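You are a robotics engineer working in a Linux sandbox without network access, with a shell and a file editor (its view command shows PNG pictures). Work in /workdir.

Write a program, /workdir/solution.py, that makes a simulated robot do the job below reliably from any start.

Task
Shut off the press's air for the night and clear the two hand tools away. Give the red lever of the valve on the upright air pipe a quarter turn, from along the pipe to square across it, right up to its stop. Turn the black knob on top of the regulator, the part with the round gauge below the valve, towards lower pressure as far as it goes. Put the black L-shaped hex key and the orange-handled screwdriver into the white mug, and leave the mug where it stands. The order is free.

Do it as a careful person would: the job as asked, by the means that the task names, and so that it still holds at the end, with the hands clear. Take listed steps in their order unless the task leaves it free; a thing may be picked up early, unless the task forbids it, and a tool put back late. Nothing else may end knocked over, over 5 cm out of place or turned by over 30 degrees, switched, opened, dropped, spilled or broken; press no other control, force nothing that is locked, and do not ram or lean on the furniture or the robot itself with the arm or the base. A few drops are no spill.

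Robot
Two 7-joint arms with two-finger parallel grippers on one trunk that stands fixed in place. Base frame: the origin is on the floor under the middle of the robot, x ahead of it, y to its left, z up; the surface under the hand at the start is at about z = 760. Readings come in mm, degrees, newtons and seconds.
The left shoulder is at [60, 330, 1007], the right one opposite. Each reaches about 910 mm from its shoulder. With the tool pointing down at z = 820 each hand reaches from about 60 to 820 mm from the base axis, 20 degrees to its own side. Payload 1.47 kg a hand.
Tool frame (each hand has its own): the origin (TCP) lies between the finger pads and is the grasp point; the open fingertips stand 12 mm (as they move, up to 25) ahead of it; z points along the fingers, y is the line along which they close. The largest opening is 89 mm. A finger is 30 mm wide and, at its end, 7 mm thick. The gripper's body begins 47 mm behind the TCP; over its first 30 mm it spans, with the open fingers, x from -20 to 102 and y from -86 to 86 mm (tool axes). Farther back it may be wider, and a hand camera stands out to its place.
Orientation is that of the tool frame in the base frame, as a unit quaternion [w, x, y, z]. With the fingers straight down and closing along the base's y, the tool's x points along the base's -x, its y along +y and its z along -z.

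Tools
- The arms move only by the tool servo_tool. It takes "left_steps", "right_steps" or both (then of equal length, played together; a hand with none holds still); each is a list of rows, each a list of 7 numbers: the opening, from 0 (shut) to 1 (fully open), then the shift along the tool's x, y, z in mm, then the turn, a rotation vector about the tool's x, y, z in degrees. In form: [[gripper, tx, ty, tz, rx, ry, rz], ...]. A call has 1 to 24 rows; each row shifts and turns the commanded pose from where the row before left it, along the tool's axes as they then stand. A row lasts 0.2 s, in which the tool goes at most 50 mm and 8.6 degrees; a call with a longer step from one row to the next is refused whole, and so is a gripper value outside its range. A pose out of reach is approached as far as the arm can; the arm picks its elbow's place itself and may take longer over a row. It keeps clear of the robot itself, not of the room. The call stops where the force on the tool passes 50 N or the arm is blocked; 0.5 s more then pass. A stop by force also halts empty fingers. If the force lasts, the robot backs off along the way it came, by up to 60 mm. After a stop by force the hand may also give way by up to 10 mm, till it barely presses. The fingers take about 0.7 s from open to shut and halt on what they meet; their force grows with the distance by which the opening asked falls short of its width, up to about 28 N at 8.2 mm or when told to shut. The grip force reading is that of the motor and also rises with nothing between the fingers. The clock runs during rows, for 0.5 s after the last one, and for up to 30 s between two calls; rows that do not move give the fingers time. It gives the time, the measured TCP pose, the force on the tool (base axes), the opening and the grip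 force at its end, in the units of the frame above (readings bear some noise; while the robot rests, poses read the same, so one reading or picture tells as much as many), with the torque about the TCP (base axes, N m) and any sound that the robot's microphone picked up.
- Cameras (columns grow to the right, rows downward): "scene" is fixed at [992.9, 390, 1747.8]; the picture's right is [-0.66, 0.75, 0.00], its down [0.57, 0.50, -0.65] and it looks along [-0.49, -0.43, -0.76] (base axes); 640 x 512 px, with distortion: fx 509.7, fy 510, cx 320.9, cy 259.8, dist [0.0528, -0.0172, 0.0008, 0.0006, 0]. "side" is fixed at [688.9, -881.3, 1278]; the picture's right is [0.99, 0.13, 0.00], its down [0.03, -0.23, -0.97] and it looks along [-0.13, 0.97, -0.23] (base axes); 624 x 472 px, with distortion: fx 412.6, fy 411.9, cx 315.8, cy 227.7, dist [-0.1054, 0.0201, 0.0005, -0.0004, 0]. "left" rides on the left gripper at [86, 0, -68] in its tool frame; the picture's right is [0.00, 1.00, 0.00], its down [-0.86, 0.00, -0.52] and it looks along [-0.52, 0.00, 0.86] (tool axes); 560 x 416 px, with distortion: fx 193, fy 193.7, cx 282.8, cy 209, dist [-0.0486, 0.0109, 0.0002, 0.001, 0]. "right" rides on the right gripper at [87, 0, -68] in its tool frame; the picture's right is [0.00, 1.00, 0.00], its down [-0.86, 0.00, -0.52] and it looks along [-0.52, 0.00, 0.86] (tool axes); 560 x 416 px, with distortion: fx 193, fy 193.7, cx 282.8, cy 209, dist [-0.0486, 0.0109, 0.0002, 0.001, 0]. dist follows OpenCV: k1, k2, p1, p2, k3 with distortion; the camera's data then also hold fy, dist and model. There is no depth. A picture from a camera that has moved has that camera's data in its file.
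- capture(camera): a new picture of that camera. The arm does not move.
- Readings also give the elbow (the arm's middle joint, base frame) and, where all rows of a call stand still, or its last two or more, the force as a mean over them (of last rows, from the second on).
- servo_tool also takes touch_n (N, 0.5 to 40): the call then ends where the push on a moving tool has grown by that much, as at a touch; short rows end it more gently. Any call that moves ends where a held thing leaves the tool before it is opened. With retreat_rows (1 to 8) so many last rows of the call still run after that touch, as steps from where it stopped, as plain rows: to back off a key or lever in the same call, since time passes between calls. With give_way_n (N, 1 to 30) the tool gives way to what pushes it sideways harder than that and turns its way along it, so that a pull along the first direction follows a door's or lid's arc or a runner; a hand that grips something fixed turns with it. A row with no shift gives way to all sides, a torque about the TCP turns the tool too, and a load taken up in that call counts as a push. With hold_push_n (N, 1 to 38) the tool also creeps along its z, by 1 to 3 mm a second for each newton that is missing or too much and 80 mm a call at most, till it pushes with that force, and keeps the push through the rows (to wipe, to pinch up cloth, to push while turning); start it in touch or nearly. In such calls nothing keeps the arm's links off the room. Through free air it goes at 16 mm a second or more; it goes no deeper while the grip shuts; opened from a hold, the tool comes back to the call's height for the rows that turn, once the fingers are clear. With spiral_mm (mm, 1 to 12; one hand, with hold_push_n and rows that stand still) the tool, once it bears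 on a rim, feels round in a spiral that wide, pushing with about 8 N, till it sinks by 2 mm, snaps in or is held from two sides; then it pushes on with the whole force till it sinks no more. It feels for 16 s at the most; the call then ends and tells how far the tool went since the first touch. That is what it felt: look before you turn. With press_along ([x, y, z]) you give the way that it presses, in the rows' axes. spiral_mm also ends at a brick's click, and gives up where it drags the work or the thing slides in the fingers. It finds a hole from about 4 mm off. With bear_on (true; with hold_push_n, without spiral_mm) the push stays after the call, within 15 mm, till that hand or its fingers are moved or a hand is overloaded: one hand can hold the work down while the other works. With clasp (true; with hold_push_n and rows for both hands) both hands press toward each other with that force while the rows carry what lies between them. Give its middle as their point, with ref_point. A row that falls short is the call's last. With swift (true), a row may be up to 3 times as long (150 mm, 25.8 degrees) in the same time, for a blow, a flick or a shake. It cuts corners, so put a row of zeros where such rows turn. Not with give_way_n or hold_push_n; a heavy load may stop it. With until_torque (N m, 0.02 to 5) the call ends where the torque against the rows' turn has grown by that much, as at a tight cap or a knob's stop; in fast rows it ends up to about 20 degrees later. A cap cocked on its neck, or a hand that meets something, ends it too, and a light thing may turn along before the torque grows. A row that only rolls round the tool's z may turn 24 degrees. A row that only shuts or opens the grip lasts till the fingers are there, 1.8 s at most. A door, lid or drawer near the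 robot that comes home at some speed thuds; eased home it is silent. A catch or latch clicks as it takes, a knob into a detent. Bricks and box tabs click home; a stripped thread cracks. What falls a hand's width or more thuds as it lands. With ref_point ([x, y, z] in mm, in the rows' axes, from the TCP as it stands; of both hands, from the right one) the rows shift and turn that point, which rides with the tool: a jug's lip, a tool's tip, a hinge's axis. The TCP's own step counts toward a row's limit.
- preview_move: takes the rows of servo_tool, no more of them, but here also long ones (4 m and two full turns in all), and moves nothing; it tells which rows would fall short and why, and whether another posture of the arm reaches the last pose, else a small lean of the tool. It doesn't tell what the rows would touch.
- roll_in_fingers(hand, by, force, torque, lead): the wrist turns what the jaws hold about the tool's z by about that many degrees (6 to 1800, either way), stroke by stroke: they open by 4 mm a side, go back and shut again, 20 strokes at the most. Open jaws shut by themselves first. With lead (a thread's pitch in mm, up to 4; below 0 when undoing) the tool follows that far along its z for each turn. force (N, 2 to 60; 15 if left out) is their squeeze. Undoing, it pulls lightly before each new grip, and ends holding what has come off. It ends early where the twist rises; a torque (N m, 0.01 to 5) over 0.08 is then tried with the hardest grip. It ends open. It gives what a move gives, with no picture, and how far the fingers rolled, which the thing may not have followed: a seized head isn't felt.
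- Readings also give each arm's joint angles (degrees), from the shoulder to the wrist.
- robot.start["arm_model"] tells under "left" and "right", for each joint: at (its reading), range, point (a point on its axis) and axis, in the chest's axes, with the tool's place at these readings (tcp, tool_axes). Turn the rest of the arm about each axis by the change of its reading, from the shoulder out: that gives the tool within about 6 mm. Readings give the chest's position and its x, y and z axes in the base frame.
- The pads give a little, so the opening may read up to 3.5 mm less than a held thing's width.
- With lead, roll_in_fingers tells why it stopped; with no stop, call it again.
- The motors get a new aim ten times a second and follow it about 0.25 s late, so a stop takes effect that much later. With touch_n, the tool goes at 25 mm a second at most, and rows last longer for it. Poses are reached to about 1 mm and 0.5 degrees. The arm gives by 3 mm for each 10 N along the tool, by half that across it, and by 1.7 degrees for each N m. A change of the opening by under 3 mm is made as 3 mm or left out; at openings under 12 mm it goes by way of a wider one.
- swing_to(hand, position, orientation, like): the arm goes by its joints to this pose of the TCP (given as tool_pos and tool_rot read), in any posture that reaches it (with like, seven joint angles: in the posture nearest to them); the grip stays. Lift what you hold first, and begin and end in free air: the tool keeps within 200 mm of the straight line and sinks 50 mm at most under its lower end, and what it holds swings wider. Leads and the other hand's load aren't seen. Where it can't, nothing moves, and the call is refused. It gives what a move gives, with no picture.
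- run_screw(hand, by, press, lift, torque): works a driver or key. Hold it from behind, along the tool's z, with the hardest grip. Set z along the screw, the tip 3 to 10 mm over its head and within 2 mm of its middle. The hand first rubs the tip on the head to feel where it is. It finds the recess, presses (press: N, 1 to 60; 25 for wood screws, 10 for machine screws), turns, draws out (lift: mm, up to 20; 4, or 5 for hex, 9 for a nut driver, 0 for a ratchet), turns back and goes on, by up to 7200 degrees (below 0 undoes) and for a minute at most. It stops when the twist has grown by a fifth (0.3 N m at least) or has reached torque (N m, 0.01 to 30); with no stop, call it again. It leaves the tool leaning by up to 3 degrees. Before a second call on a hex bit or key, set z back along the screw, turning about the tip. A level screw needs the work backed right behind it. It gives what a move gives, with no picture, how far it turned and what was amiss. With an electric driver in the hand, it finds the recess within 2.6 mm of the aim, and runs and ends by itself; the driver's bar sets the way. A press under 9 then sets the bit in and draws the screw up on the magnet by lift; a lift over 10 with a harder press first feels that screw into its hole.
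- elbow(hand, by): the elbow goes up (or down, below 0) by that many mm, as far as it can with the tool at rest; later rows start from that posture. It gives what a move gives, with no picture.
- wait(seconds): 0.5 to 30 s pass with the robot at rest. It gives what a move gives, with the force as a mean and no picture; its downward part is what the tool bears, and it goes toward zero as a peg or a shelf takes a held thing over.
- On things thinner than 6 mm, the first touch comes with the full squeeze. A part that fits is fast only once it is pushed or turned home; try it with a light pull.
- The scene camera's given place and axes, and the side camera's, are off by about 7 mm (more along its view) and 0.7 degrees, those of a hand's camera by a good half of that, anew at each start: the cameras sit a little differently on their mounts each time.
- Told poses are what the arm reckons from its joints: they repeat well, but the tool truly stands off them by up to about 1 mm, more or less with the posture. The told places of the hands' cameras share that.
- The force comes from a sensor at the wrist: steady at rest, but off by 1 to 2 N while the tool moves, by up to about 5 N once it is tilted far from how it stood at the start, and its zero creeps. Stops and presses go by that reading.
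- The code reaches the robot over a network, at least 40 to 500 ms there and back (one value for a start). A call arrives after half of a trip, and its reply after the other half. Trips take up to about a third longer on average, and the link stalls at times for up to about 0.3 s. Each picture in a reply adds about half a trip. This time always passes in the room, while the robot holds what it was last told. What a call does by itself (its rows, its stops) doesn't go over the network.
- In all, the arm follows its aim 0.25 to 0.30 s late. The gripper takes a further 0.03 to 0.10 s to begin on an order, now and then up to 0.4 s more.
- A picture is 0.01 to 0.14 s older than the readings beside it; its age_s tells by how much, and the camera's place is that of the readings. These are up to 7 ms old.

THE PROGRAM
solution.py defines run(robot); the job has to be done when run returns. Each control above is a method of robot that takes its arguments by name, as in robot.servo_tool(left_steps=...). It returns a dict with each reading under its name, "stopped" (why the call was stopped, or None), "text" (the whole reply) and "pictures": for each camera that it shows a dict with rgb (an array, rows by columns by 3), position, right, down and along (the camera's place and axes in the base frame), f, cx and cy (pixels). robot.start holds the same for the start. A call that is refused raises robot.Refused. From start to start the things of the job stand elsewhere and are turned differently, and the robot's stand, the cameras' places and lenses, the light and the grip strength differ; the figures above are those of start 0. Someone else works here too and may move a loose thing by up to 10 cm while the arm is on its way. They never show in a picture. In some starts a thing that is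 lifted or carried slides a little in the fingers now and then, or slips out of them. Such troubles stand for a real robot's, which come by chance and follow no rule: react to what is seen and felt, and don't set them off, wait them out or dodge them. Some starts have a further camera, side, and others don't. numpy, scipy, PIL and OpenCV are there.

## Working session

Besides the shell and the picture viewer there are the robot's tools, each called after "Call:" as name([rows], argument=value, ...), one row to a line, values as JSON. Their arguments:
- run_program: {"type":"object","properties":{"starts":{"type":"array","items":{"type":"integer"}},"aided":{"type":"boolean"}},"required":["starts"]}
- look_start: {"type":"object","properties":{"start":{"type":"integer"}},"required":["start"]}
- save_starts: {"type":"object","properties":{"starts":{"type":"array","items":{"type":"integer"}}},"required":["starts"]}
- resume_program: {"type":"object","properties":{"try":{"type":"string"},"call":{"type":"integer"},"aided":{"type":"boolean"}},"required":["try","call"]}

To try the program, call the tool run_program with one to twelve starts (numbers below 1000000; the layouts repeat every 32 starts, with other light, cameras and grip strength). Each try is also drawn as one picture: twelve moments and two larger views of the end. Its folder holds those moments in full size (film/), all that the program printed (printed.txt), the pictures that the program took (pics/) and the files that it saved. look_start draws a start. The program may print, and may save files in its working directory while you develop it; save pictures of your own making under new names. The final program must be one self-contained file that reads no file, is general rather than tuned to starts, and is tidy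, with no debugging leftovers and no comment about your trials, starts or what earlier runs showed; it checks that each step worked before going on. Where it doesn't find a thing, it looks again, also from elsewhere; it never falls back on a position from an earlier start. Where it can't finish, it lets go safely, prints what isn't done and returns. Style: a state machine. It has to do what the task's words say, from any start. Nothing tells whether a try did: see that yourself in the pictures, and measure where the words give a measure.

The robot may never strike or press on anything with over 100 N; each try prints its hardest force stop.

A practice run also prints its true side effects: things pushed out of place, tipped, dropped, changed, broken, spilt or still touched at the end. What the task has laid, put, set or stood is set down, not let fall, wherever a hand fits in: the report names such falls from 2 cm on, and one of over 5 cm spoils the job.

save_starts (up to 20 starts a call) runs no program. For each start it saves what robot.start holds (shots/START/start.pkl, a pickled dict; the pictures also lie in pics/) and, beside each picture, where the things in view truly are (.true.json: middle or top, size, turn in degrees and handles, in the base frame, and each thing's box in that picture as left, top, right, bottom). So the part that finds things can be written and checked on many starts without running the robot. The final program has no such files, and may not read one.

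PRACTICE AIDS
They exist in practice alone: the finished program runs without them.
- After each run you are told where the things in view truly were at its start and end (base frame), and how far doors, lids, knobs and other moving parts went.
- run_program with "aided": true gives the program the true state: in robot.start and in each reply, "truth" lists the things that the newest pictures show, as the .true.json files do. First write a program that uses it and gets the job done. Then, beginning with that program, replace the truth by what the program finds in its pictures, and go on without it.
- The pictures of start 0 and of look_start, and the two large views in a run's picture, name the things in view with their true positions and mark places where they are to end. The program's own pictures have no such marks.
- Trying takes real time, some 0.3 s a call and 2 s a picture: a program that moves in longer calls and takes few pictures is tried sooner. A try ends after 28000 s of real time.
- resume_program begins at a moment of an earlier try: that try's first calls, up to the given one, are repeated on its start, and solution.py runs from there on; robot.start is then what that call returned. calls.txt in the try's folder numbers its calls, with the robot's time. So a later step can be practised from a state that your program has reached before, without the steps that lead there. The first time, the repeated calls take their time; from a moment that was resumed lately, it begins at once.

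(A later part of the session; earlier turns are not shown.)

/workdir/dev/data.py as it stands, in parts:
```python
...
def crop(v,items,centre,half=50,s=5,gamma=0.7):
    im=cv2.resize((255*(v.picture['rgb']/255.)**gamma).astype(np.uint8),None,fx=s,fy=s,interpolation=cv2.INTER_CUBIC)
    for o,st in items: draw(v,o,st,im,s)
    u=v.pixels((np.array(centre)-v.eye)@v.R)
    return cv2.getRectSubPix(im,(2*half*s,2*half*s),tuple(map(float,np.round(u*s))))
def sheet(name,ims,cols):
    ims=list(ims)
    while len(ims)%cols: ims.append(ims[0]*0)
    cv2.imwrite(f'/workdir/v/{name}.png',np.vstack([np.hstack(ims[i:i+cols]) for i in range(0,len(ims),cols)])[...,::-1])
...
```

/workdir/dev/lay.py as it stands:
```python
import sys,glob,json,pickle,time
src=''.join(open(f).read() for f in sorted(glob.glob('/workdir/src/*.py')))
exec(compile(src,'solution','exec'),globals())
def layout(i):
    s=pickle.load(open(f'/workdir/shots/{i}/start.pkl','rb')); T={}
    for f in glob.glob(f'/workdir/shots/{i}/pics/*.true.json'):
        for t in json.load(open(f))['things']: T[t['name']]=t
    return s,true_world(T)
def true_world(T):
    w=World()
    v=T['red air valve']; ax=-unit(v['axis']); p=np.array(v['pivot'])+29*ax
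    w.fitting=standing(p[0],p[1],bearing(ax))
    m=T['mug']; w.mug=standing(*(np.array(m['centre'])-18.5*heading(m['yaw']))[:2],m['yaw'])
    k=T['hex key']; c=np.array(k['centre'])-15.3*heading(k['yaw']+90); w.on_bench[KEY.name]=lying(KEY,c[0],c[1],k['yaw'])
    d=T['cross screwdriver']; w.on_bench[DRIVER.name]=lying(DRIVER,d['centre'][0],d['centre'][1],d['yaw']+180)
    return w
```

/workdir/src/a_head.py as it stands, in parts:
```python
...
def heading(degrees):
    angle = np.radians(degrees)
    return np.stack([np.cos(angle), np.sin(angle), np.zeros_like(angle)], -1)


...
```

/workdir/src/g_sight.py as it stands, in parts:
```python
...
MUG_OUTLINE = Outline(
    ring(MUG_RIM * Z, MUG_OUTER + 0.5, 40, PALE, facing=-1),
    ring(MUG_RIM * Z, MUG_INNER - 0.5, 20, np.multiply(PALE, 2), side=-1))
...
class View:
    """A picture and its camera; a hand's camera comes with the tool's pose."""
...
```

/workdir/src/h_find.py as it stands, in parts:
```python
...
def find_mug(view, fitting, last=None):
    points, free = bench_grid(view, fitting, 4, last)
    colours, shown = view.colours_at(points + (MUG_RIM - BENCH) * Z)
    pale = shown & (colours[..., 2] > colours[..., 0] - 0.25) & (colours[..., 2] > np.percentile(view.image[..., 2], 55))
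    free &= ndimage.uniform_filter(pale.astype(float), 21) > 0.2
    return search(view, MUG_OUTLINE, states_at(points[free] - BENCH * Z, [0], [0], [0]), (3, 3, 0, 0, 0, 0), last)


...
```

```bash
cd /workdir && cat src/f_body.py src/g_sight.py src/h_find.py
```

```text
# ---------------------------------------------------------------- moving

def other(hand):
    return HANDS[hand == "left"]


class Body:
    """The robot's moves and readings."""

    def __init__(self, robot, planner):
        self.robot, self.planner, self.reading = robot, planner, robot.start
        self.aim = {hand: self.pose(hand) for hand in HANDS}
        self.asked = {hand: self.width(hand) for hand in HANDS}

    def pose(self, hand):
        w, x, y, z = self.reading[f"{hand}_tool_rot"]
        return np.array(self.reading[f"{hand}_tool_pos"], float), Rotation.from_quat([x, y, z, w]).as_matrix()

    def joints(self, hand):
        return np.array(self.reading[f"{hand}_joint angles"], float)

    def width(self, hand):
        return self.reading[f"{hand}_width"]

    def force(self, hand):
        return np.array(self.reading[f"{hand}_ft_force"], float)

    def servo(self, hand, steps, **stops):
        """Play rows of shifts and turns; gives the reason why they were stopped, or None."""
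        opening = float(np.clip(self.asked[hand] / WIDEST, 0, 1))
        rows = [[opening, *map(float, step)] for step in steps]
        try:
            self.reading = self.robot.servo_tool(**{f"{hand}_steps": rows}, **stops)
        except self.robot.Refused as refusal:
            raise Setback(f"a move was refused ({refusal})") from refusal
        if self.reading["stopped"]:
            self.aim[hand] = self.pose(hand)
        return self.reading["stopped"]

    def follow(self, hand, poses, pace=36.0, **stops):
        """Go straight from pose to pose, by pace mm a row at most; gives the reason of a stop, or None."""
        steps, (point, R) = [], self.aim[hand]
        for goal in poses:
            shift, spin = goal[0] - point, rotvec(R.T @ goal[1])
            count = int(np.ceil(max(1, np.linalg.norm(shift) / pace, np.degrees(np.linalg.norm(spin)) * 5 / pace)))
            for _ in range(count):
                step = [*(shift @ R / count), *np.degrees(spin / count)]
                point, R = point + shift / count, R @ Rotation.from_rotvec(spin / count).as_matrix()
                steps.append((step, (point, R)))
        for first in range(0, len(steps), 24):
            part = steps[first:first + 24]
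            self.aim[hand] = part[-1][1]
            stopped = self.servo(hand, [step for step, _ in part], **stops)
            if stopped:
                return stopped
        return None

    def go(self, hand, *poses, pace=36.0):
        """A move through free air, which has to arrive; what it misses by is made good once."""
        for way, tolerance in ((poses, 2.5), (poses[-1:], 7.0)):
            stopped = self.follow(hand, way, pace)
            if stopped:
                raise Setback(f"the {hand} hand was stopped on its way ({stopped})")
            point, R = self.pose(hand)
            if max(np.linalg.norm(point - way[-1][0]), 120 * np.linalg.norm(rotvec(R.T @ way[-1][1]))) < tolerance:
                return
            self.aim[hand] = point, R
        raise Setback(f"the {hand} hand fell short")

    def grip(self, hand, width):
        """Set the fingers' opening; gives the opening that they come to."""
        if abs(width - self.asked[hand]) > 0.5 or abs(width - self.width(hand)) > 3:
            self.asked[hand] = width
            self.servo(hand, [np.zeros(6)])
        return self.width(hand)

    def swing(self, hand, goal):
        """Go by the joints to a posture, in short hops along a path that keeps clear of the room."""
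        arm = self.planner.arms[hand]
        for _ in range(4):
            if arm.apart(self.joints(hand), goal) < 2:
                return
            path = self.planner.swing_path(hand, self.joints(hand), goal, self.width(hand), self.joints(other(hand)))
            if path and all(self.hop(hand, q) for q in self.hops(arm, self.joints(hand), path)):
                return
        raise Setback(f"the {hand} arm found no way to swing")

    def hops(self, arm, first, path):
        for last in path:
            heights = arm.forward(chain(first, last, 9))[0][:, 2]
            if np.abs(last - first).max() > 50 or heights.min() < heights[[0, -1]].min() - 20:
                yield from self.hops(arm, first, [(first + last) / 2, last])
            else:
                yield last
            first = last

    def hop(self, hand, q):
        """One swing, or rows along the same path if it is refused; tells whether the arm came to that posture."""
        arm = self.planner.arms[hand]
        point, R = arm.pose(q)
        x, y, z, w = Rotation.from_matrix(R).as_quat().tolist()
        try:
            self.reading = self.robot.swing_to(hand=hand, position=point.tolist(), orientation=[w, x, y, z],
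                                               like=q.tolist())
            self.aim[hand] = self.pose(hand) if self.reading["stopped"] else (point, R)
        except self.robot.Refused:
            self.follow(hand, [arm.pose(between) for between in chain(self.joints(hand), q, 7)[1:]])
        if self.reading["stopped"]:
            raise Setback(f"the {hand} arm was stopped in a swing ({self.reading['stopped']})")
        return arm.apart(self.joints(hand), q) < 60

    def park(self, hand):
        arm = self.planner.arms[hand]
        if arm.apart(self.joints(hand), arm.parked) > 60:
            self.swing(hand, arm.parked)

    def best_route(self, work):
        """The cheapest route of either hand, with the other one parked; work may depend on the hand."""
        routes = [self.planner.plan(hand, work(hand) if callable(work) else work, self.joints(hand),
                                    self.planner.arms[other(hand)].parked) for hand in HANDS]
        return min(filter(None, routes), key=lambda route: route.cost, default=None)

    def begin(self, route, width):
        """Bring the route's hand to its first pose, and the other one out of the way."""
        self.park(other(route.hand))
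        self.swing(route.hand, route.joints[0])
        self.grip(route.hand, width)

    def route_from_here(self, hand, work):
        return self.planner.plan(hand, work, self.joints(hand), self.joints(other(hand)), from_here=True)


# ---------------------------------------------------------------- outlines

# Weights for the logarithms of red, green and blue: how the inside of an edge differs from its outside.
DARK, PALE, GREY, BLACK, RUBBER = (-1.2, 0, 0), (0, 0, 1.2), (-1.5, 0, 1.5), (-1.7, 0, 1.1), (-1.5, 0, 0.7)
RED, BRASS, ORANGE = (1.5, -1.5, 0), (0.8, 0.8, -1.6), (1.5, 0, -1.5)


def edge(first, last, count, colour, out, radius=0.0, facing=(0, 0, 0)):
    """Bits of the outline of a line with that radius: place, tangent, outward side, seen from, colour, radius."""
    first, last = np.array(first, float), np.array(last, float)
    return np.array([[*(first + (last - first) * (k + 0.5) / count), *unit(last - first), *out, *facing, *colour, radius]
                     for k in range(count)])


def bar(first, last, count, colour, radius):
    """Both sides of a round bar."""
    return [edge(a, b, count, colour, (0, 0, 0), radius) for a, b in ((first, last), (last, first))]


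def ring(centre, radius, count, colour, side=1, facing=0, frame=np.eye(3)):
    """A circle about the frame's z; with facing, only its near (1) or far (-1) part counts."""
    bits = []
    for yaw in np.arange(count) * 360 / count:
        out, along = frame @ heading(yaw), frame @ heading(yaw + 90)
        place = centre + radius * out
        bits.append(edge(place - along, place + along, 1, colour, side * out, facing=facing * out))
    return np.vstack(bits)


def mirrored(bits):
    return np.vstack([bits, bits * ((1, -1, 1) * 4 + (1, 1, 1, 1))])


class Outline:
    """The edges of a thing in its own frame, in parts that all have to show."""

    def __init__(self, *parts, seesaw=0.0):
        bits = np.vstack(parts).astype(np.float32)
        self.place, self.tangent, self.out, self.facing, self.colour = (bits[:, k:k + 3] for k in range(0, 15, 3))
        self.radius = bits[:, 15]
        self.parts = np.repeat(np.eye(len(parts), dtype=np.float32), [len(part) for part in parts], axis=0)
        self.seesaw = seesaw      # when it slopes, it rests this far from its origin

    def poses(self, states):
        """The poses for rows of x, y, z, yaw, pitch and roll."""
        points = states[:, :3] + self.seesaw * np.abs(np.sin(np.radians(states[:, 4:5]))) * Z
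        return points, Rotation.from_euler("ZYX", states[:, 3:], degrees=True).as_matrix()

    def pose(self, state):
        points, turns = self.poses(state[None])
        return points[0], turns[0]


HAND_OUTLINE = Outline(
    mirrored(edge((11, 44.4, 9.2), (-11, 44.4, 9.2), 7, DARK, Z)),
    mirrored(edge((-14, 44.4, 6), (-14, 44.4, -24), 7, DARK, -X)),
    mirrored(edge((14.5, 47, 10.1), (14.5, 50, 10.1), 3, DARK, Z)),
    mirrored(edge((14.5, 53.5, -6), (14.5, 53.7, -24), 7, DARK, Y)),
    mirrored(edge((11.4, 64.4, -40), (11.4, 71.4, -47), 7, DARK, Y)),
    edge((26.7, -25, -49.1), (26.7, 25, -49.1), 10, PALE, Z))
KEY_OUTLINE = Outline(
    *bar((-46, 0, 0), (-2, 0, 0), 5, BLACK, 2.9), *bar((-2, 0, 0), (40, 0, 0), 5, BLACK, 2.9),
    *bar((45, 7, 0), (45, 32, 0), 4, BLACK, 2.9), np.vstack(bar((-44, 0, 0), (44, 0, 0), 4, GREY, 2.9)),
    np.vstack([edge((-46, -1, 0), (-46, 1, 0), 2, BLACK, -X, 2), edge((44, 31.5, 0), (46, 31.5, 0), 2, BLACK, Y, 2)]),
    seesaw=KEY_BEND)
DRIVER_GRIP = np.vstack(bar((29, 0, 0), (43, 0, 0), 2, RUBBER, 15) + bar((43, 0, 0), (83, 0, 0), 5, RUBBER, 16.2))
DRIVER_OUTLINE = Outline(
    DRIVER_GRIP, DRIVER_GRIP,
    np.vstack([edge((26.5, -7, 12.2), (26.5, 7, 12.2), 6, GREY, -X), edge((86, -9, 15), (86, 9, 15), 3, GREY, X)]),
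    *bar((-8, 0, 0), (-98, 0, 0), 9, GREY, 3))
MUG_OUTLINE = Outline(
    ring(MUG_RIM * Z, MUG_OUTER + 0.5, 40, PALE, facing=-1),
    ring(MUG_RIM * Z, MUG_INNER - 0.5, 20, np.multiply(PALE, 2), side=-1))
HANDLE_OUTLINE = Outline(*bar((48, 0, 838), (72, 0, 832), 6, PALE, 7))
LEVER_OUTLINE = Outline(
    *(edge((0, 5.5 * side, SLEEVE[0] + 3), (0, 5.5 * side, SLEEVE[1] - 3), 9, RED, side * Y, 3.5) for side in (1, -1)),
    np.vstack([edge((0, -6, SLEEVE[0] + 3), (0, 6, SLEEVE[0] + 3), 3, RED, -Z, 3),
               edge((0, -6, SLEEVE[1] - 3), (0, 6, SLEEVE[1] - 3), 3, RED, Z, 3)]))
NEEDLE_OUTLINE = Outline(*bar((-1, 0, 3), (-1, 0, 18), 8, (0.8, -2, 0), 0.8))
BENCH_EDGE = edge((-620, BENCH_SIDE, BENCH), (-60, BENCH_SIDE, BENCH), 16, ORANGE, Y)


def fitting_outline(lever, *more):
    """The lever at that angle, the valve's body, the dial and the knob."""
    R, sleeve = turn(-X, lever), LEVER_OUTLINE
    return Outline(
        np.column_stack([sleeve.place @ R.T + PIVOT, sleeve.tangent @ R.T, sleeve.out @ R.T, sleeve.facing,
                         sleeve.colour, sleeve.radius]),
        np.vstack(bar((0, 0, 1094), (0, 0, 1118), 4, BRASS, 15)),
        ring(DIAL, DIAL_RADIUS, 20, PALE, frame=axes(X, Z)),
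        np.vstack([*bar(KNOB + 4 * Z, KNOB + 26 * Z, 4, DARK, KNOB_RADIUS),
                   ring(KNOB, KNOB_RADIUS, 12, DARK, facing=1)]), *more)


# ---------------------------------------------------------------- matching outlines to pictures

# What an open hand hides from its own camera, in the tool's frame; this is the left half.
OWN_HAND = np.array([(20, 0, -45), (20, 33, -45), (-17, 48, -32), (-17, 42, -25), (-17, 42, 14), (17, 42, 14),
                     (17, 54, 14), (17, 60, -22), (17, 76, -32), (17, 100, -62), (30, 110, -95), (50, 0, -95)], float)


class View:
    """A picture and its camera; a hand's camera comes with the tool's pose."""

    def __init__(self, picture, hand=None, tool=None):
        self.hand, self.tool, self.picture = hand, tool, picture
        self.told = np.array(picture["position"], float)
        self.eye = self.told
        self.R = np.array([picture["right"], picture["down"], picture["along"]], float).T
        rgb = cv2.GaussianBlur(np.asarray(picture["rgb"], np.float32), (0, 0), 0.6)
        self.image = np.dstack([np.log(rgb + 10), np.ones(rgb.shape[:2], np.float32)])

    def mount(self, offset):
        """Take the camera as standing this far from its told place in the tool's frame, and blank out the hand."""
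        self.eye = self.told + self.tool[1] @ offset
        corners = np.vstack([OWN_HAND, OWN_HAND[::-1] * (1, -1, 1)])
        border = np.vstack([chain(a, b, 6) for a, b in zip(corners, corners[1:])])
        pixels = self.pixels((out_of(self.tool, border) - self.eye) @ self.R)
        clear = np.ones(self.image.shape[:2], np.float32)
        cv2.fillPoly(clear, [np.round(pixels).astype(np.int32)], 0)
        self.image[..., 3] = clear

    def pixels(self, seen):
        """Pixels of points in the camera's frame."""
        k1, k2, p1, p2, k3 = self.picture.get("dist", (0,) * 5)
        depth = np.maximum(seen[..., 2], 1e-3)
        x, y = np.clip(seen[..., 0] / depth, -3, 3), np.clip(seen[..., 1] / depth, -3, 3)
        square = x * x + y * y
        scale = 1 + square * (k1 + square * (k2 + square * k3))
        u = x * scale + 2 * p1 * x * y + p2 * (square + 2 * x * x)
        v = y * scale + p1 * (square + 2 * y * y) + 2 * p2 * x * y
        focal = self.picture["f"]
        u, v = focal * u + self.picture["cx"], self.picture.get("fy", focal) * v + self.picture["cy"]
        return np.stack([u, v], -1) - 0.5

    def colours(self, seen):
        """The logarithms of the colours at a table of points in the camera's frame, and whether each shows."""
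        found = cv2.remap(self.image, self.pixels(seen).astype(np.float32), None, cv2.INTER_LINEAR)
        return found[..., :3], (found[..., 3] > 0.99) & (seen[..., 2] > 20)

    def colours_at(self, points):
        return self.colours((points - self.eye) @ self.R)

    def contrast(self, outline, states, slack, gain):
        """For each state and bit of the outline: how well the edge shows, and whether it is in sight."""
        points, turns = outline.poses(states)
        to_camera = (turns.transpose(0, 2, 1) @ self.R).astype(np.float32)
        ray = outline.place - ((self.eye - points)[:, None] @ turns).astype(np.float32)
        normal = np.cross(outline.tangent, ray)
        normal /= np.sqrt((normal ** 2).sum(-1, keepdims=True)) + 1e-6
        normal *= np.where((normal * outline.out).sum(-1, keepdims=True) < 0, np.float32(-1), np.float32(1))
        seen, normal = ray @ to_camera, normal @ to_camera
        step = np.float32(slack / self.picture["f"]) * np.abs(seen[..., 2])
        inward = np.where(outline.radius > 0, np.maximum(outline.radius - step, 0), -step)
        inside, shown_in = self.colours(seen + inward[..., None] * normal)
        outside, shown_out = self.colours(seen + (outline.radius + step)[..., None] * normal)
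        shown = shown_in & shown_out & ((ray * outline.facing).sum(-1) <= 0)
        return np.tanh(gain * ((inside - outside) * outline.colour).sum(-1)) * shown, shown


def match(views, outline, states, slack=1.5, strict=0.0):
    """How well an outline shows in each state, up to 1; a strict match minds the worst part more than the contrast."""
    scores = []
    for first in range(0, len(states), 4000):
        some = states[first:first + 4000]
        contrast, shown = map(sum, zip(*(view.contrast(outline, some, slack, 0.7 + 3 * strict) for view in views)))
        counts = np.maximum(shown.astype(np.float32) @ outline.parts, 0.5 * outline.parts.sum(0))
        parts = contrast @ outline.parts / counts
        scores.append((1 - strict) * parts.mean(1) + strict * parts.min(1))
    return np.concatenate(scores)


def refine(views, outline, state, spread, rounds=8):
    """The best state near this one, by ever closer random trials; also how well it matches."""
    rng = np.random.default_rng(0)
    for shrink in 0.65 ** np.arange(rounds):
        trials = np.vstack([state, state + rng.normal(size=(250, 6)) * spread * shrink])
        scores = match(views, outline, trials, 1 + 2 * shrink)
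        state = trials[np.argsort(-scores)[:1 if shrink > 0.5 else 6]].mean(0)
    return state, match(views, outline, state[None], 2.5, 0.5)[0]


def search(view, outline, states, spread, last=None, keep=6):
    """The best of many rough states and the last known one once they are refined, and how well it matches."""
    found = [] if last is None else [refine([view], outline, last, spread)]
    scores = match([view], outline, states, 3.5, 0.25) if len(states) else []
    while len(found) < keep and np.max(scores, initial=0) > 0.1:
        best = states[np.argmax(scores)]
        found.append(refine([view], outline, best, spread))
        apart = np.abs(states - best)
        scores = np.where((apart[:, :2].max(1) < 14) & (np.abs(wrap(apart[:, 3:])).max(1) < 25), 0, scores)
    return max(found, key=lambda pair: pair[1], default=(None, 0.0))


def camera_offset(views):
    """How far a hand's camera stands from its told place, going by the outline of the open fingers."""
    blank = [View(dict(view.picture, position=into(view.tool, view.told), right=view.R[:, 0] @ view.tool[1],
                       down=view.R[:, 1] @ view.tool[1], along=view.R[:, 2] @ view.tool[1])) for view in views]
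    shifts = np.array([(*shift, 0, 0, 0) for shift in itertools.product(np.arange(-13.5, 14, 1.5), repeat=3)])
    best = shifts[match(blank, HAND_OUTLINE, shifts, 4).argmax()]
    return -refine(blank, HAND_OUTLINE, best, (2, 2, 2, 0, 0, 0))[0][:3]


# ---------------------------------------------------------------- finding things

NEARBY = 150.0           # how far from its last place a thing is looked for first


def states_at(points, *turns, back=0.0):
    """States for every point with every yaw, pitch and roll; the points lie that far along the thing's x."""
    angles = np.tile(list(itertools.product(*turns)), (len(points), 1))
    points = np.repeat(points, np.prod([len(values) for values in turns]), axis=0)
    return np.hstack([points - back * heading(angles[:, 0]), angles])


def in_the_open(view, fitting, points):
    """Whether points on the bench lie clear of the press and the rods, and are seen from high enough."""
    x, y, _ = np.moveaxis(into(fitting, points), -1, 0)
    rays = unit(view.eye - points)
    free = ((x < -85) | (y > -300)) & (rays[..., 2] > 0.5)
    for name, distance in fixed_equipment(fitting):
        if name == "rods":
            free &= distance(points + 20 * rays) > 0
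    return free


def bench_grid(view, fitting, step, last):
    """A table of points on the bench top, and which of them are in the open, near a last state if one is given."""
    x, y = np.mgrid[BENCH_FRONT - 45:120:step, -620:BENCH_SIDE + 37:step]
    points = out_of(fitting, np.stack([x, y, np.full(x.shape, BENCH)], -1))
    free = (x > BENCH_FRONT + 5) & (y < BENCH_SIDE - 5) & in_the_open(view, fitting, points)
    return points, free if last is None else free & (span(points, last) < NEARBY)


def dark_spots(view, fitting, last, height, width, count=1200):
    """The points at that height over the bench where a dark bar of that width is likeliest to lie."""
    step = min(width / 3, 5)
    points, free = bench_grid(view, fitting, step, last)
    points = points + height * Z
    colours, shown = view.colours_at(points)
    tone = ndimage.gaussian_filter(colours @ (2, 0, -1), 0.2 * width / step)
    depth = (ndimage.grey_closing(tone, int(1.3 * width / step) * 2 + 1) - tone) * (free & shown)
    depth *= (depth >= ndimage.maximum_filter(depth, (3, 1))) | (depth >= ndimage.maximum_filter(depth, (1, 3)))
    order = np.argsort(-depth, axis=None)[:count]
    return points.reshape(-1, 3)[order[depth.ravel()[order] > 0.2]]


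def find_key(view, fitting, last=None):
    spots = dark_spots(view, fitting, last, KEY.height, 6)
    states = states_at(spots, range(0, 360, 8), (0,) if last is None else (0, 11), (0, 180), back=20)
    return search(view, KEY_OUTLINE, states, (3, 3, 0, 4, 0, 0), last)


def key_slope(view, key, driver):
    """The key's slope; it is propped if it crosses the screwdriver's bright shaft and hides it there."""
    along_key, along_driver = crossing(key, driver)
    if not (-36 < along_key < 10 and -100 < along_driver < -4 and abs(key[1][:, 0] @ driver[1][:, 0]) < 0.9):
        return 0.0
    x, y = np.mgrid[-9:9.1:0.5, -10:10.1:0.5]
    patch = out_of(key, along_key * X) + x[..., None] * key[1][:, 0] + y[..., None] * driver[1][:, 0]
    blue = np.exp(view.colours_at(patch)[0][..., 2])
    on_key, beside = (blue[:, lanes].mean(1) for lanes in (np.abs(y[0]) <= 1.5, np.abs(y[0]) >= 6))
    row = beside.argmax()
    hidden = on_key[row] - on_key.min() < 0.77 * (beside[row] - on_key.min())
    return propped_slope(driver, along_key, along_driver) if hidden and beside[row] > 1.4 * np.median(beside) else 0.0


def find_driver(view, fitting, last=None):
    spots = dark_spots(view, fitting, last, DRIVER.height, 30)
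    states = states_at(spots, range(0, 360, 4), [DRIVER.droop], [0], back=56)
    shafts = states[:, :3] - 55 * heading(states[:, 3])
    return search(view, DRIVER_OUTLINE, states[in_the_open(view, fitting, shafts)], (4, 4, 0, 3, 0, 0), last)


def find_mug(view, fitting, last=None):
    points, free = bench_grid(view, fitting, 4, last)
    colours, shown = view.colours_at(points + (MUG_RIM - BENCH) * Z)
    pale = shown & (colours[..., 2] > colours[..., 0] - 0.25) & (colours[..., 2] > np.percentile(view.image[..., 2], 55))
    free &= ndimage.uniform_filter(pale.astype(float), 21) > 0.2
    return search(view, MUG_OUTLINE, states_at(points[free] - BENCH * Z, [0], [0], [0]), (3, 3, 0, 0, 0, 0), last)


def find_fitting(view):
    """Try every distance and yaw towards each red patch of the picture."""
    yaws, pitches = np.radians(np.mgrid[-90:110:0.25, -35:50:0.25])
    rays = np.stack([np.cos(yaws), np.sin(yaws), -np.tan(pitches)], -1)
    colours, shown = view.colours_at(view.eye + 500 * rays)
    redness = (colours[..., 0] - colours[..., 1:].max(-1) - np.abs(colours[..., 1] - colours[..., 2])) * shown
    patches, count = ndimage.label(redness > 0.45)
    places = []
    for patch in range(1, count + 1):
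        ray = rays[patches == patch]
        along = np.arange(120, 1100, 8.0)[:, None] * ray.mean(0) + view.eye
        if len(ray) > 12:
            places += list(along[np.abs(along[:, 2] - PIVOT[2] - np.mean(SLEEVE)) < 30] * (1, 1, 0))
    states = states_at(np.reshape(places, (-1, 3)), range(-70, 91, 5), [0], [0], back=PIVOT[0])
    return search(view, fitting_outline(0), states, (5, 5, 0, 4, 0, 0))


def find_pointer(view, outline, fitting, pivot):
    """The angle of the lever or the needle from straight up towards the fitting's y, and how well it matches."""
    points = out_of(fitting, pivot + np.array(list(itertools.product([0], (-2, 0, 2), (-2, 0, 2)))))
    states = states_at(points, [bearing(fitting[1][:, 0])], [0], range(-180, 180, 3))
    state, score = search(view, outline, states, (1, 1, 1, 0, 0, 3), keep=2)
    return (None, 0.0) if state is None else (-state[5], score)


def find_handle(view, mug):
    states = states_at(mug[None], range(0, 360, 3), [0], [0])
    return states[match([view], HANDLE_OUTLINE, states, 3, 0.25).argmax(), 3]


def orange_in_mug(view, mug):
    """From above: the share of the mug's mouth in which the screwdriver's orange shows."""
    x, y = np.mgrid[-32:33, -32:33]
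    colours, shown = view.colours_at(mug + np.stack([x, y, np.full(x.shape, MUG_RIM)], -1))
    return np.mean((shown & (colours[..., 0] - colours[..., 2] > 0.6))[np.hypot(x, y) < MUG_INNER - 3])


def streak_in_mug(view, mug):
    """From above: the bearing of the darkest narrow streak across the mug's inner wall, and how dark it is."""
    yaws = np.arange(0, 360, 2)
    points = heading(yaws)[:, None] * np.arange(26, 32)[:, None] + mug + MUG_RIM * Z
    green = view.colours_at(points)[0][..., 1]
    depth = np.median(ndimage.grey_closing(green, (17, 1), mode="wrap") - green, axis=1)
    return yaws[depth.argmax()], depth.max()
```

```bash
cd /workdir && cat dev/data.py && cat dev/brief.sh && ls shots | wc -l && ls runs | tail -30 && ls dev
```

```text
from lay import *
import re,os
def shots(pattern='0[12]*',tags='.'):
    """(file, view, truth, names seen) of hand pictures with open fingers"""
    for f in sorted(glob.glob(f'/workdir/runs/{pattern}/*.pkl')):
        if not re.search(tags,f.split('/')[-1]): continue
        x=pickle.load(open(f,'rb'))
        if len(x)!=4 or x[0]['rgb'].shape!=(416,560,3): continue
        c,rd,T,seen=x
        h=min(HANDS,key=lambda h:np.linalg.norm(np.array(rd[h+'_tool_pos'])-c['position']))
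        if rd[h+'_width']<87: continue
        w,x,y,z=rd[h+'_tool_rot']
        yield f[14:-4],View(c,h,(np.array(rd[h+'_tool_pos']),Rotation.from_quat([x,y,z,w]).as_matrix())),T,seen
def key_of(f,v): return int(f.split('start')[1].split('/')[0]),v.hand
def offsets(): return pickle.load(open('/workdir/dev/offsets.pkl','rb'))
def draw(v,outline,state,im=None,s=2,col=(0,255,0)):
    if im is None: im=cv2.resize(np.ascontiguousarray(v.picture['rgb']),None,fx=s,fy=s,interpolation=cv2.INTER_CUBIC)
    p=outline.pose(np.asarray(state,float)); ray=outline.place-into(p,v.eye); n=unit(np.cross(outline.tangent,ray)); n*=np.where((n*outline.out).sum(1,keepdims=True)<0,-1,1)
    ok=(ray*outline.facing).sum(1)<=0
    for u in v.pixels((out_of(p,outline.place+n*outline.radius[:,None])-v.eye)@v.R)[ok]:
        cv2.circle(im,tuple(np.round((u+0.5)*s-0.5).astype(int)),1,col,-1)
    return im
np.set_printoptions(precision=2,suppress=True,linewidth=200)
def true_state(T,what):
    if what=='key':
        k=T['hex key']; off=np.array(k['centre'])-k['handles'][0]; side=heading(k['yaw']+90)
        fl=off@side<0; c=np.array(k['centre'])-15.3*side*(-1 if fl else 1)
        sl=np.degrees(np.arcsin(np.clip((k['foot_top_z'][1]-k['foot_top_z'][0]-5)/95,0,1)))
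        if sl<3: sl=0
        c=c-(45*(1-np.cos(np.radians(sl))))*heading(k['yaw'])*0
        return np.array([c[0],c[1],BENCH+2.5,k['yaw'],sl,180*fl])
    if what=='driver':
        d=T['cross screwdriver']; return np.array([d['centre'][0],d['centre'][1],BENCH+DRIVER.height,d['yaw']+180,DRIVER.droop,0])
    w=true_world(T)
    if what=='mug': return np.array([*w.mug[0],bearing(w.mug[1][:,0]),0,0])
    return np.array([*w.fitting[0],bearing(w.fitting[1][:,0]),0,0])
def crop(v,items,centre,half=50,s=5,gamma=0.7):
    im=cv2.resize((255*(v.picture['rgb']/255.)**gamma).astype(np.uint8),None,fx=s,fy=s,interpolation=cv2.INTER_CUBIC)
    for o,st in items: draw(v,o,st,im,s)
    u=v.pixels((np.array(centre)-v.eye)@v.R)
    return cv2.getRectSubPix(im,(2*half*s,2*half*s),tuple(map(float,np.round(u*s))))
def sheet(name,ims,cols):
    ims=list(ims)
    while len(ims)%cols: ims.append(ims[0]*0)
    cv2.imwrite(f'/workdir/v/{name}.png',np.vstack([np.hstack(ims[i:i+cols]) for i in range(0,len(ims),cols)])[...,::-1])
def mounted(pattern='0[12]*',tags='.'):
    O=offsets()
    for f,v,T,seen in shots(pattern,tags):
        v.mount(O[key_of(f,v)]); yield f,v,T,seen
def run_views(run,tags='.'):
    """views of one run, mounted by that run's own pictures"""
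    all_=list(shots(run)); off={h:camera_offset([v for f,v,T,s in all_ if v.hand==h][:5]) for h in HANDS if any(v.hand==h for f,v,T,s in all_)}
    for f,v,T,seen in all_:
        if re.search(tags,f.split('/')[-1]): v.mount(off[v.hand]); yield f,v,T,seen
#!/bin/bash
for d in /workdir/runs/$1*; do echo "== $(basename $d): $(grep -c 'picture' $d/printed.txt) pictures; $(grep -E '^#.*(SLIDE|FETCH|PROP|STOW|TURN_KNOB|PUSH_LEVER|SURVEY)' $d/printed.txt | awk '{printf "%s ", $4}' | sed 's/TURN_KNOB/K/g; s/PUSH_LEVER/V/g; s/SURVEY/?/g; s/SLIDE/sl/g; s/FETCH/f/g; s/PROP/p/g; s/STOW/ST/g')"; grep -E 'Setback|REFUSED|STOPPED|Not done|Traceback|Error|stays' $d/printed.txt | cut -c1-200; done
32
022_start104
022_start105
022_start107
022_start108
022_start109
022_start110
022_start111
022_start112
023_start107
023_start110
023_start112
023_start113
023_start114
023_start115
023_start116
023_start117
023_start118
023_start119
024_start120
024_start121
024_start122
024_start123
024_start124
024_start125
024_start126
024_start127
024_start128
024_start129
024_start130
024_start131
V0.npy
V1.npy
V2.npy
V3.npy
V4.npy
V5.npy
base.py
bias.py
brief.sh
cal.py
cam0.py
d0.py
data.py
dims.py
dv.py
dv2.py
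e1.py
e2.py
e3.py
e4.py
e5.py
ev.py
ev0.py
hfit.py
kin0.py
lay.py
map.py
mont.py
offs2.py
offsets.pkl
p1.py
p2.py
show.py
sim.py
sw.py
t.py
x1.py
```

```bash
cd /workdir && cat dev/lay.py | head -50; cat dev/base.py | head; ls shots shots/0 shots/0/pics; ls runs/024_start120 | head -40
```

```text
import sys,glob,json,pickle,time
src=''.join(open(f).read() for f in sorted(glob.glob('/workdir/src/*.py')))
exec(compile(src,'solution','exec'),globals())
def layout(i):
    s=pickle.load(open(f'/workdir/shots/{i}/start.pkl','rb')); T={}
    for f in glob.glob(f'/workdir/shots/{i}/pics/*.true.json'):
        for t in json.load(open(f))['things']: T[t['name']]=t
    return s,true_world(T)
def true_world(T):
    w=World()
    v=T['red air valve']; ax=-unit(v['axis']); p=np.array(v['pivot'])+29*ax
    w.fitting=standing(p[0],p[1],bearing(ax))
    m=T['mug']; w.mug=standing(*(np.array(m['centre'])-18.5*heading(m['yaw']))[:2],m['yaw'])
    k=T['hex key']; c=np.array(k['centre'])-15.3*heading(k['yaw']+90); w.on_bench[KEY.name]=lying(KEY,c[0],c[1],k['yaw'])
    d=T['cross screwdriver']; w.on_bench[DRIVER.name]=lying(DRIVER,d['centre'][0],d['centre'][1],d['yaw']+180)
    return w
import numpy as np, pickle, time
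from scipy.spatial.transform import Rotation as Rot
def unit(v):
    v=np.asarray(v,float); return v/np.linalg.norm(v)
def rot(axis,deg): return Rot.from_rotvec(unit(axis)*np.radians(deg)).as_matrix()
def q2R(q): return Rot.from_quat([q[1],q[2],q[3],q[0]]).as_matrix()
def R2q(R):
    x,y,z,w=Rot.from_matrix(R).as_quat(); return [float(w),float(x),float(y),float(z)]
def frame(z,x):
    z=unit(z); x=np.asarray(x,float); x=unit(x-z*(x@z)); return np.column_stack([x,np.cross(z,x),z])
shots:
0
1
10
11
12
13
14
15
16
17
18
19
2
20
21
22
23
24
25
26
27
28
29
3
30
31
4
5
6
7
8
9

shots/0:
pics
start.pkl

shots/0/pics:
000_left.json
000_left.png
000_left.true.json
000_right.json
000_right.png
000_right.true.json
000_scene.json
000_scene.png
000_scene.true.json
000_side.json
000_side.png
000_side.true.json
01_locate.pkl
02_locate.pkl
03_survey.pkl
04_survey.pkl
05_approach.pkl
06_turn_knob.pkl
07_approach.pkl
08_push_lever.pkl
09_approach.pkl
10_survey.pkl
11_approach.pkl
12_fetch.pkl
13_approach.pkl
14_survey.pkl
15_approach.pkl
16_prop.pkl
17_approach.pkl
18_stow.pkl
19_stow.pkl
20_approach.pkl
21_stow.pkl
22_stow.pkl
calls.txt
film
film.png
pics
printed.txt
solution.py
```

```bash
cd /workdir && export OMP_NUM_THREADS=1 && cat > dev/sc.py <<'E'
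from data import *
rng=np.random.default_rng(0)
for i in range(32):
    s,w=layout(i)
    v=View(s['pictures']['scene'])
    last=np.array([*w.mug[0],0,0,0.]); 
    t=time.time()
    st,sc=find_mug(v,w.fitting,last)
    l2=last.copy(); l2[:3]+=80*heading(rng.uniform(0,360))
    st2,sc2=find_mug(v,w.fitting,l2)
    print(i,w.mug[0][:2].round(),'err',(st-last)[:2].round(),round(sc,2),'| moved',(st2-last)[:2].round(),round(sc2,2),round(time.time()-t,1))
E
cd dev && python sc.py
```

```text
0 [491.  46.] err [ -4. -10.] 0.41 | moved [ -4. -10.] 0.41 0.3
1 [395. -95.] err [  -1. -104.] 0.19 | moved [ 67. -36.] 0.15 0.3
2 [344. 158.] err [ 82. -21.] 0.18 | moved [ 82. -21.] 0.18 0.3
3 [435. -10.] err [ -3. -12.] 0.31 | moved [ -3. -12.] 0.31 0.3
4 [326. -52.] err [-52. -91.] 0.21 | moved [-52. -91.] 0.21 0.3
5 [ 368. -257.] err [-5.  2.] 0.47 | moved [-5.  2.] 0.47 0.3
6 [425. -40.] err [  1. -19.] 0.55 | moved [  1. -19.] 0.55 0.3
7 [358.  87.] err [ 5. 18.] 0.39 | moved [ 5. 18.] 0.39 0.1
8 [334. 223.] err [-7. -6.] 0.36 | moved [-7. -6.] 0.36 0.3
9 [ 303. -122.] err [45. 74.] 0.28 | moved [45. 74.] 0.28 0.3
10 [320. 165.] err [-6. 63.] 0.15 | moved [-6. 63.] 0.15 0.3
11 [284. 182.] err [20.  7.] 0.11 | moved [20.  7.] 0.11 0.3
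12 [301. 286.] err [14. -0.] 0.29 | moved [14. -0.] 0.29 0.3
13 [ 321. -166.] err [-51. -49.] 0.26 | moved [-51. -49.] 0.26 0.3
14 [459.  83.] err [-7. -1.] 0.25 | moved [-7. -1.] 0.25 0.3
15 [248.  44.] err [-2. 12.] 0.32 | moved [-2. 12.] 0.31 0.3
16 [321. 294.] err [  4. -17.] 0.19 | moved [  4. -17.] 0.19 0.3
17 [449. 242.] err [ 54. -42.] 0.19 | moved [ 54. -42.] 0.19 0.3
18 [308.  59.] err [26. 90.] 0.23 | moved [26. 90.] 0.23 0.3
19 [338. -30.] err [  37. -134.] 0.11 | moved [-54.  34.] 0.21 0.2
20 [413.  74.] err [-58.  61.] 0.1 | moved [-58.  61.] 0.1 0.2
21 [ 359. -103.] err [18. 13.] 0.17 | moved [18. 13.] 0.17 0.3
22 [ 426. -153.] err [-0. -1.] 0.24 | moved [-0. -1.] 0.24 0.3
23 [397.  20.] err [  2. -24.] 0.29 | moved [  2. -24.] 0.29 0.3
24 [365. 131.] err [42. 92.] 0.23 | moved [7. 4.] 0.15 0.2
25 [332. -65.] err [1. 8.] 0.24 | moved [1. 8.] 0.24 0.3
26 [408. 107.] err [  2. -13.] 0.22 | moved [  2. -13.] 0.22 0.3
27 [379.  92.] err [ 11. -13.] 0.37 | moved [ 11. -13.] 0.37 0.2
28 [452.  -5.] err [ 6. 13.] 0.33 | moved [ 6. 13.] 0.33 0.3
29 [284. 100.] err [98. 58.] 0.21 | moved [49. 48.] 0.13 0.3
30 [ 317. -134.] err [-14.  15.] 0.26 | moved [-15.  16.] 0.26 0.3
31 [ 430. -269.] err [ 4. 22.] 0.19 | moved [ 4. 22.] 0.19 0.3
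```

```bash
cd /workdir/dev && export OMP_NUM_THREADS=1 && cat > sc2.py <<'E'
from data import *
ims=[]
for i in range(32):
    s,w=layout(i)
    v=View(s['pictures']['scene'])
    last=np.array([*w.mug[0],0,0,0.]); 
    ims.append(crop(v,[(MUG_OUTLINE,last)],w.mug[0]+820*Z,half=60,s=2,gamma=1))
sheet('h',ims,8)
E
python sc2.py
```

```text
(no output)
```

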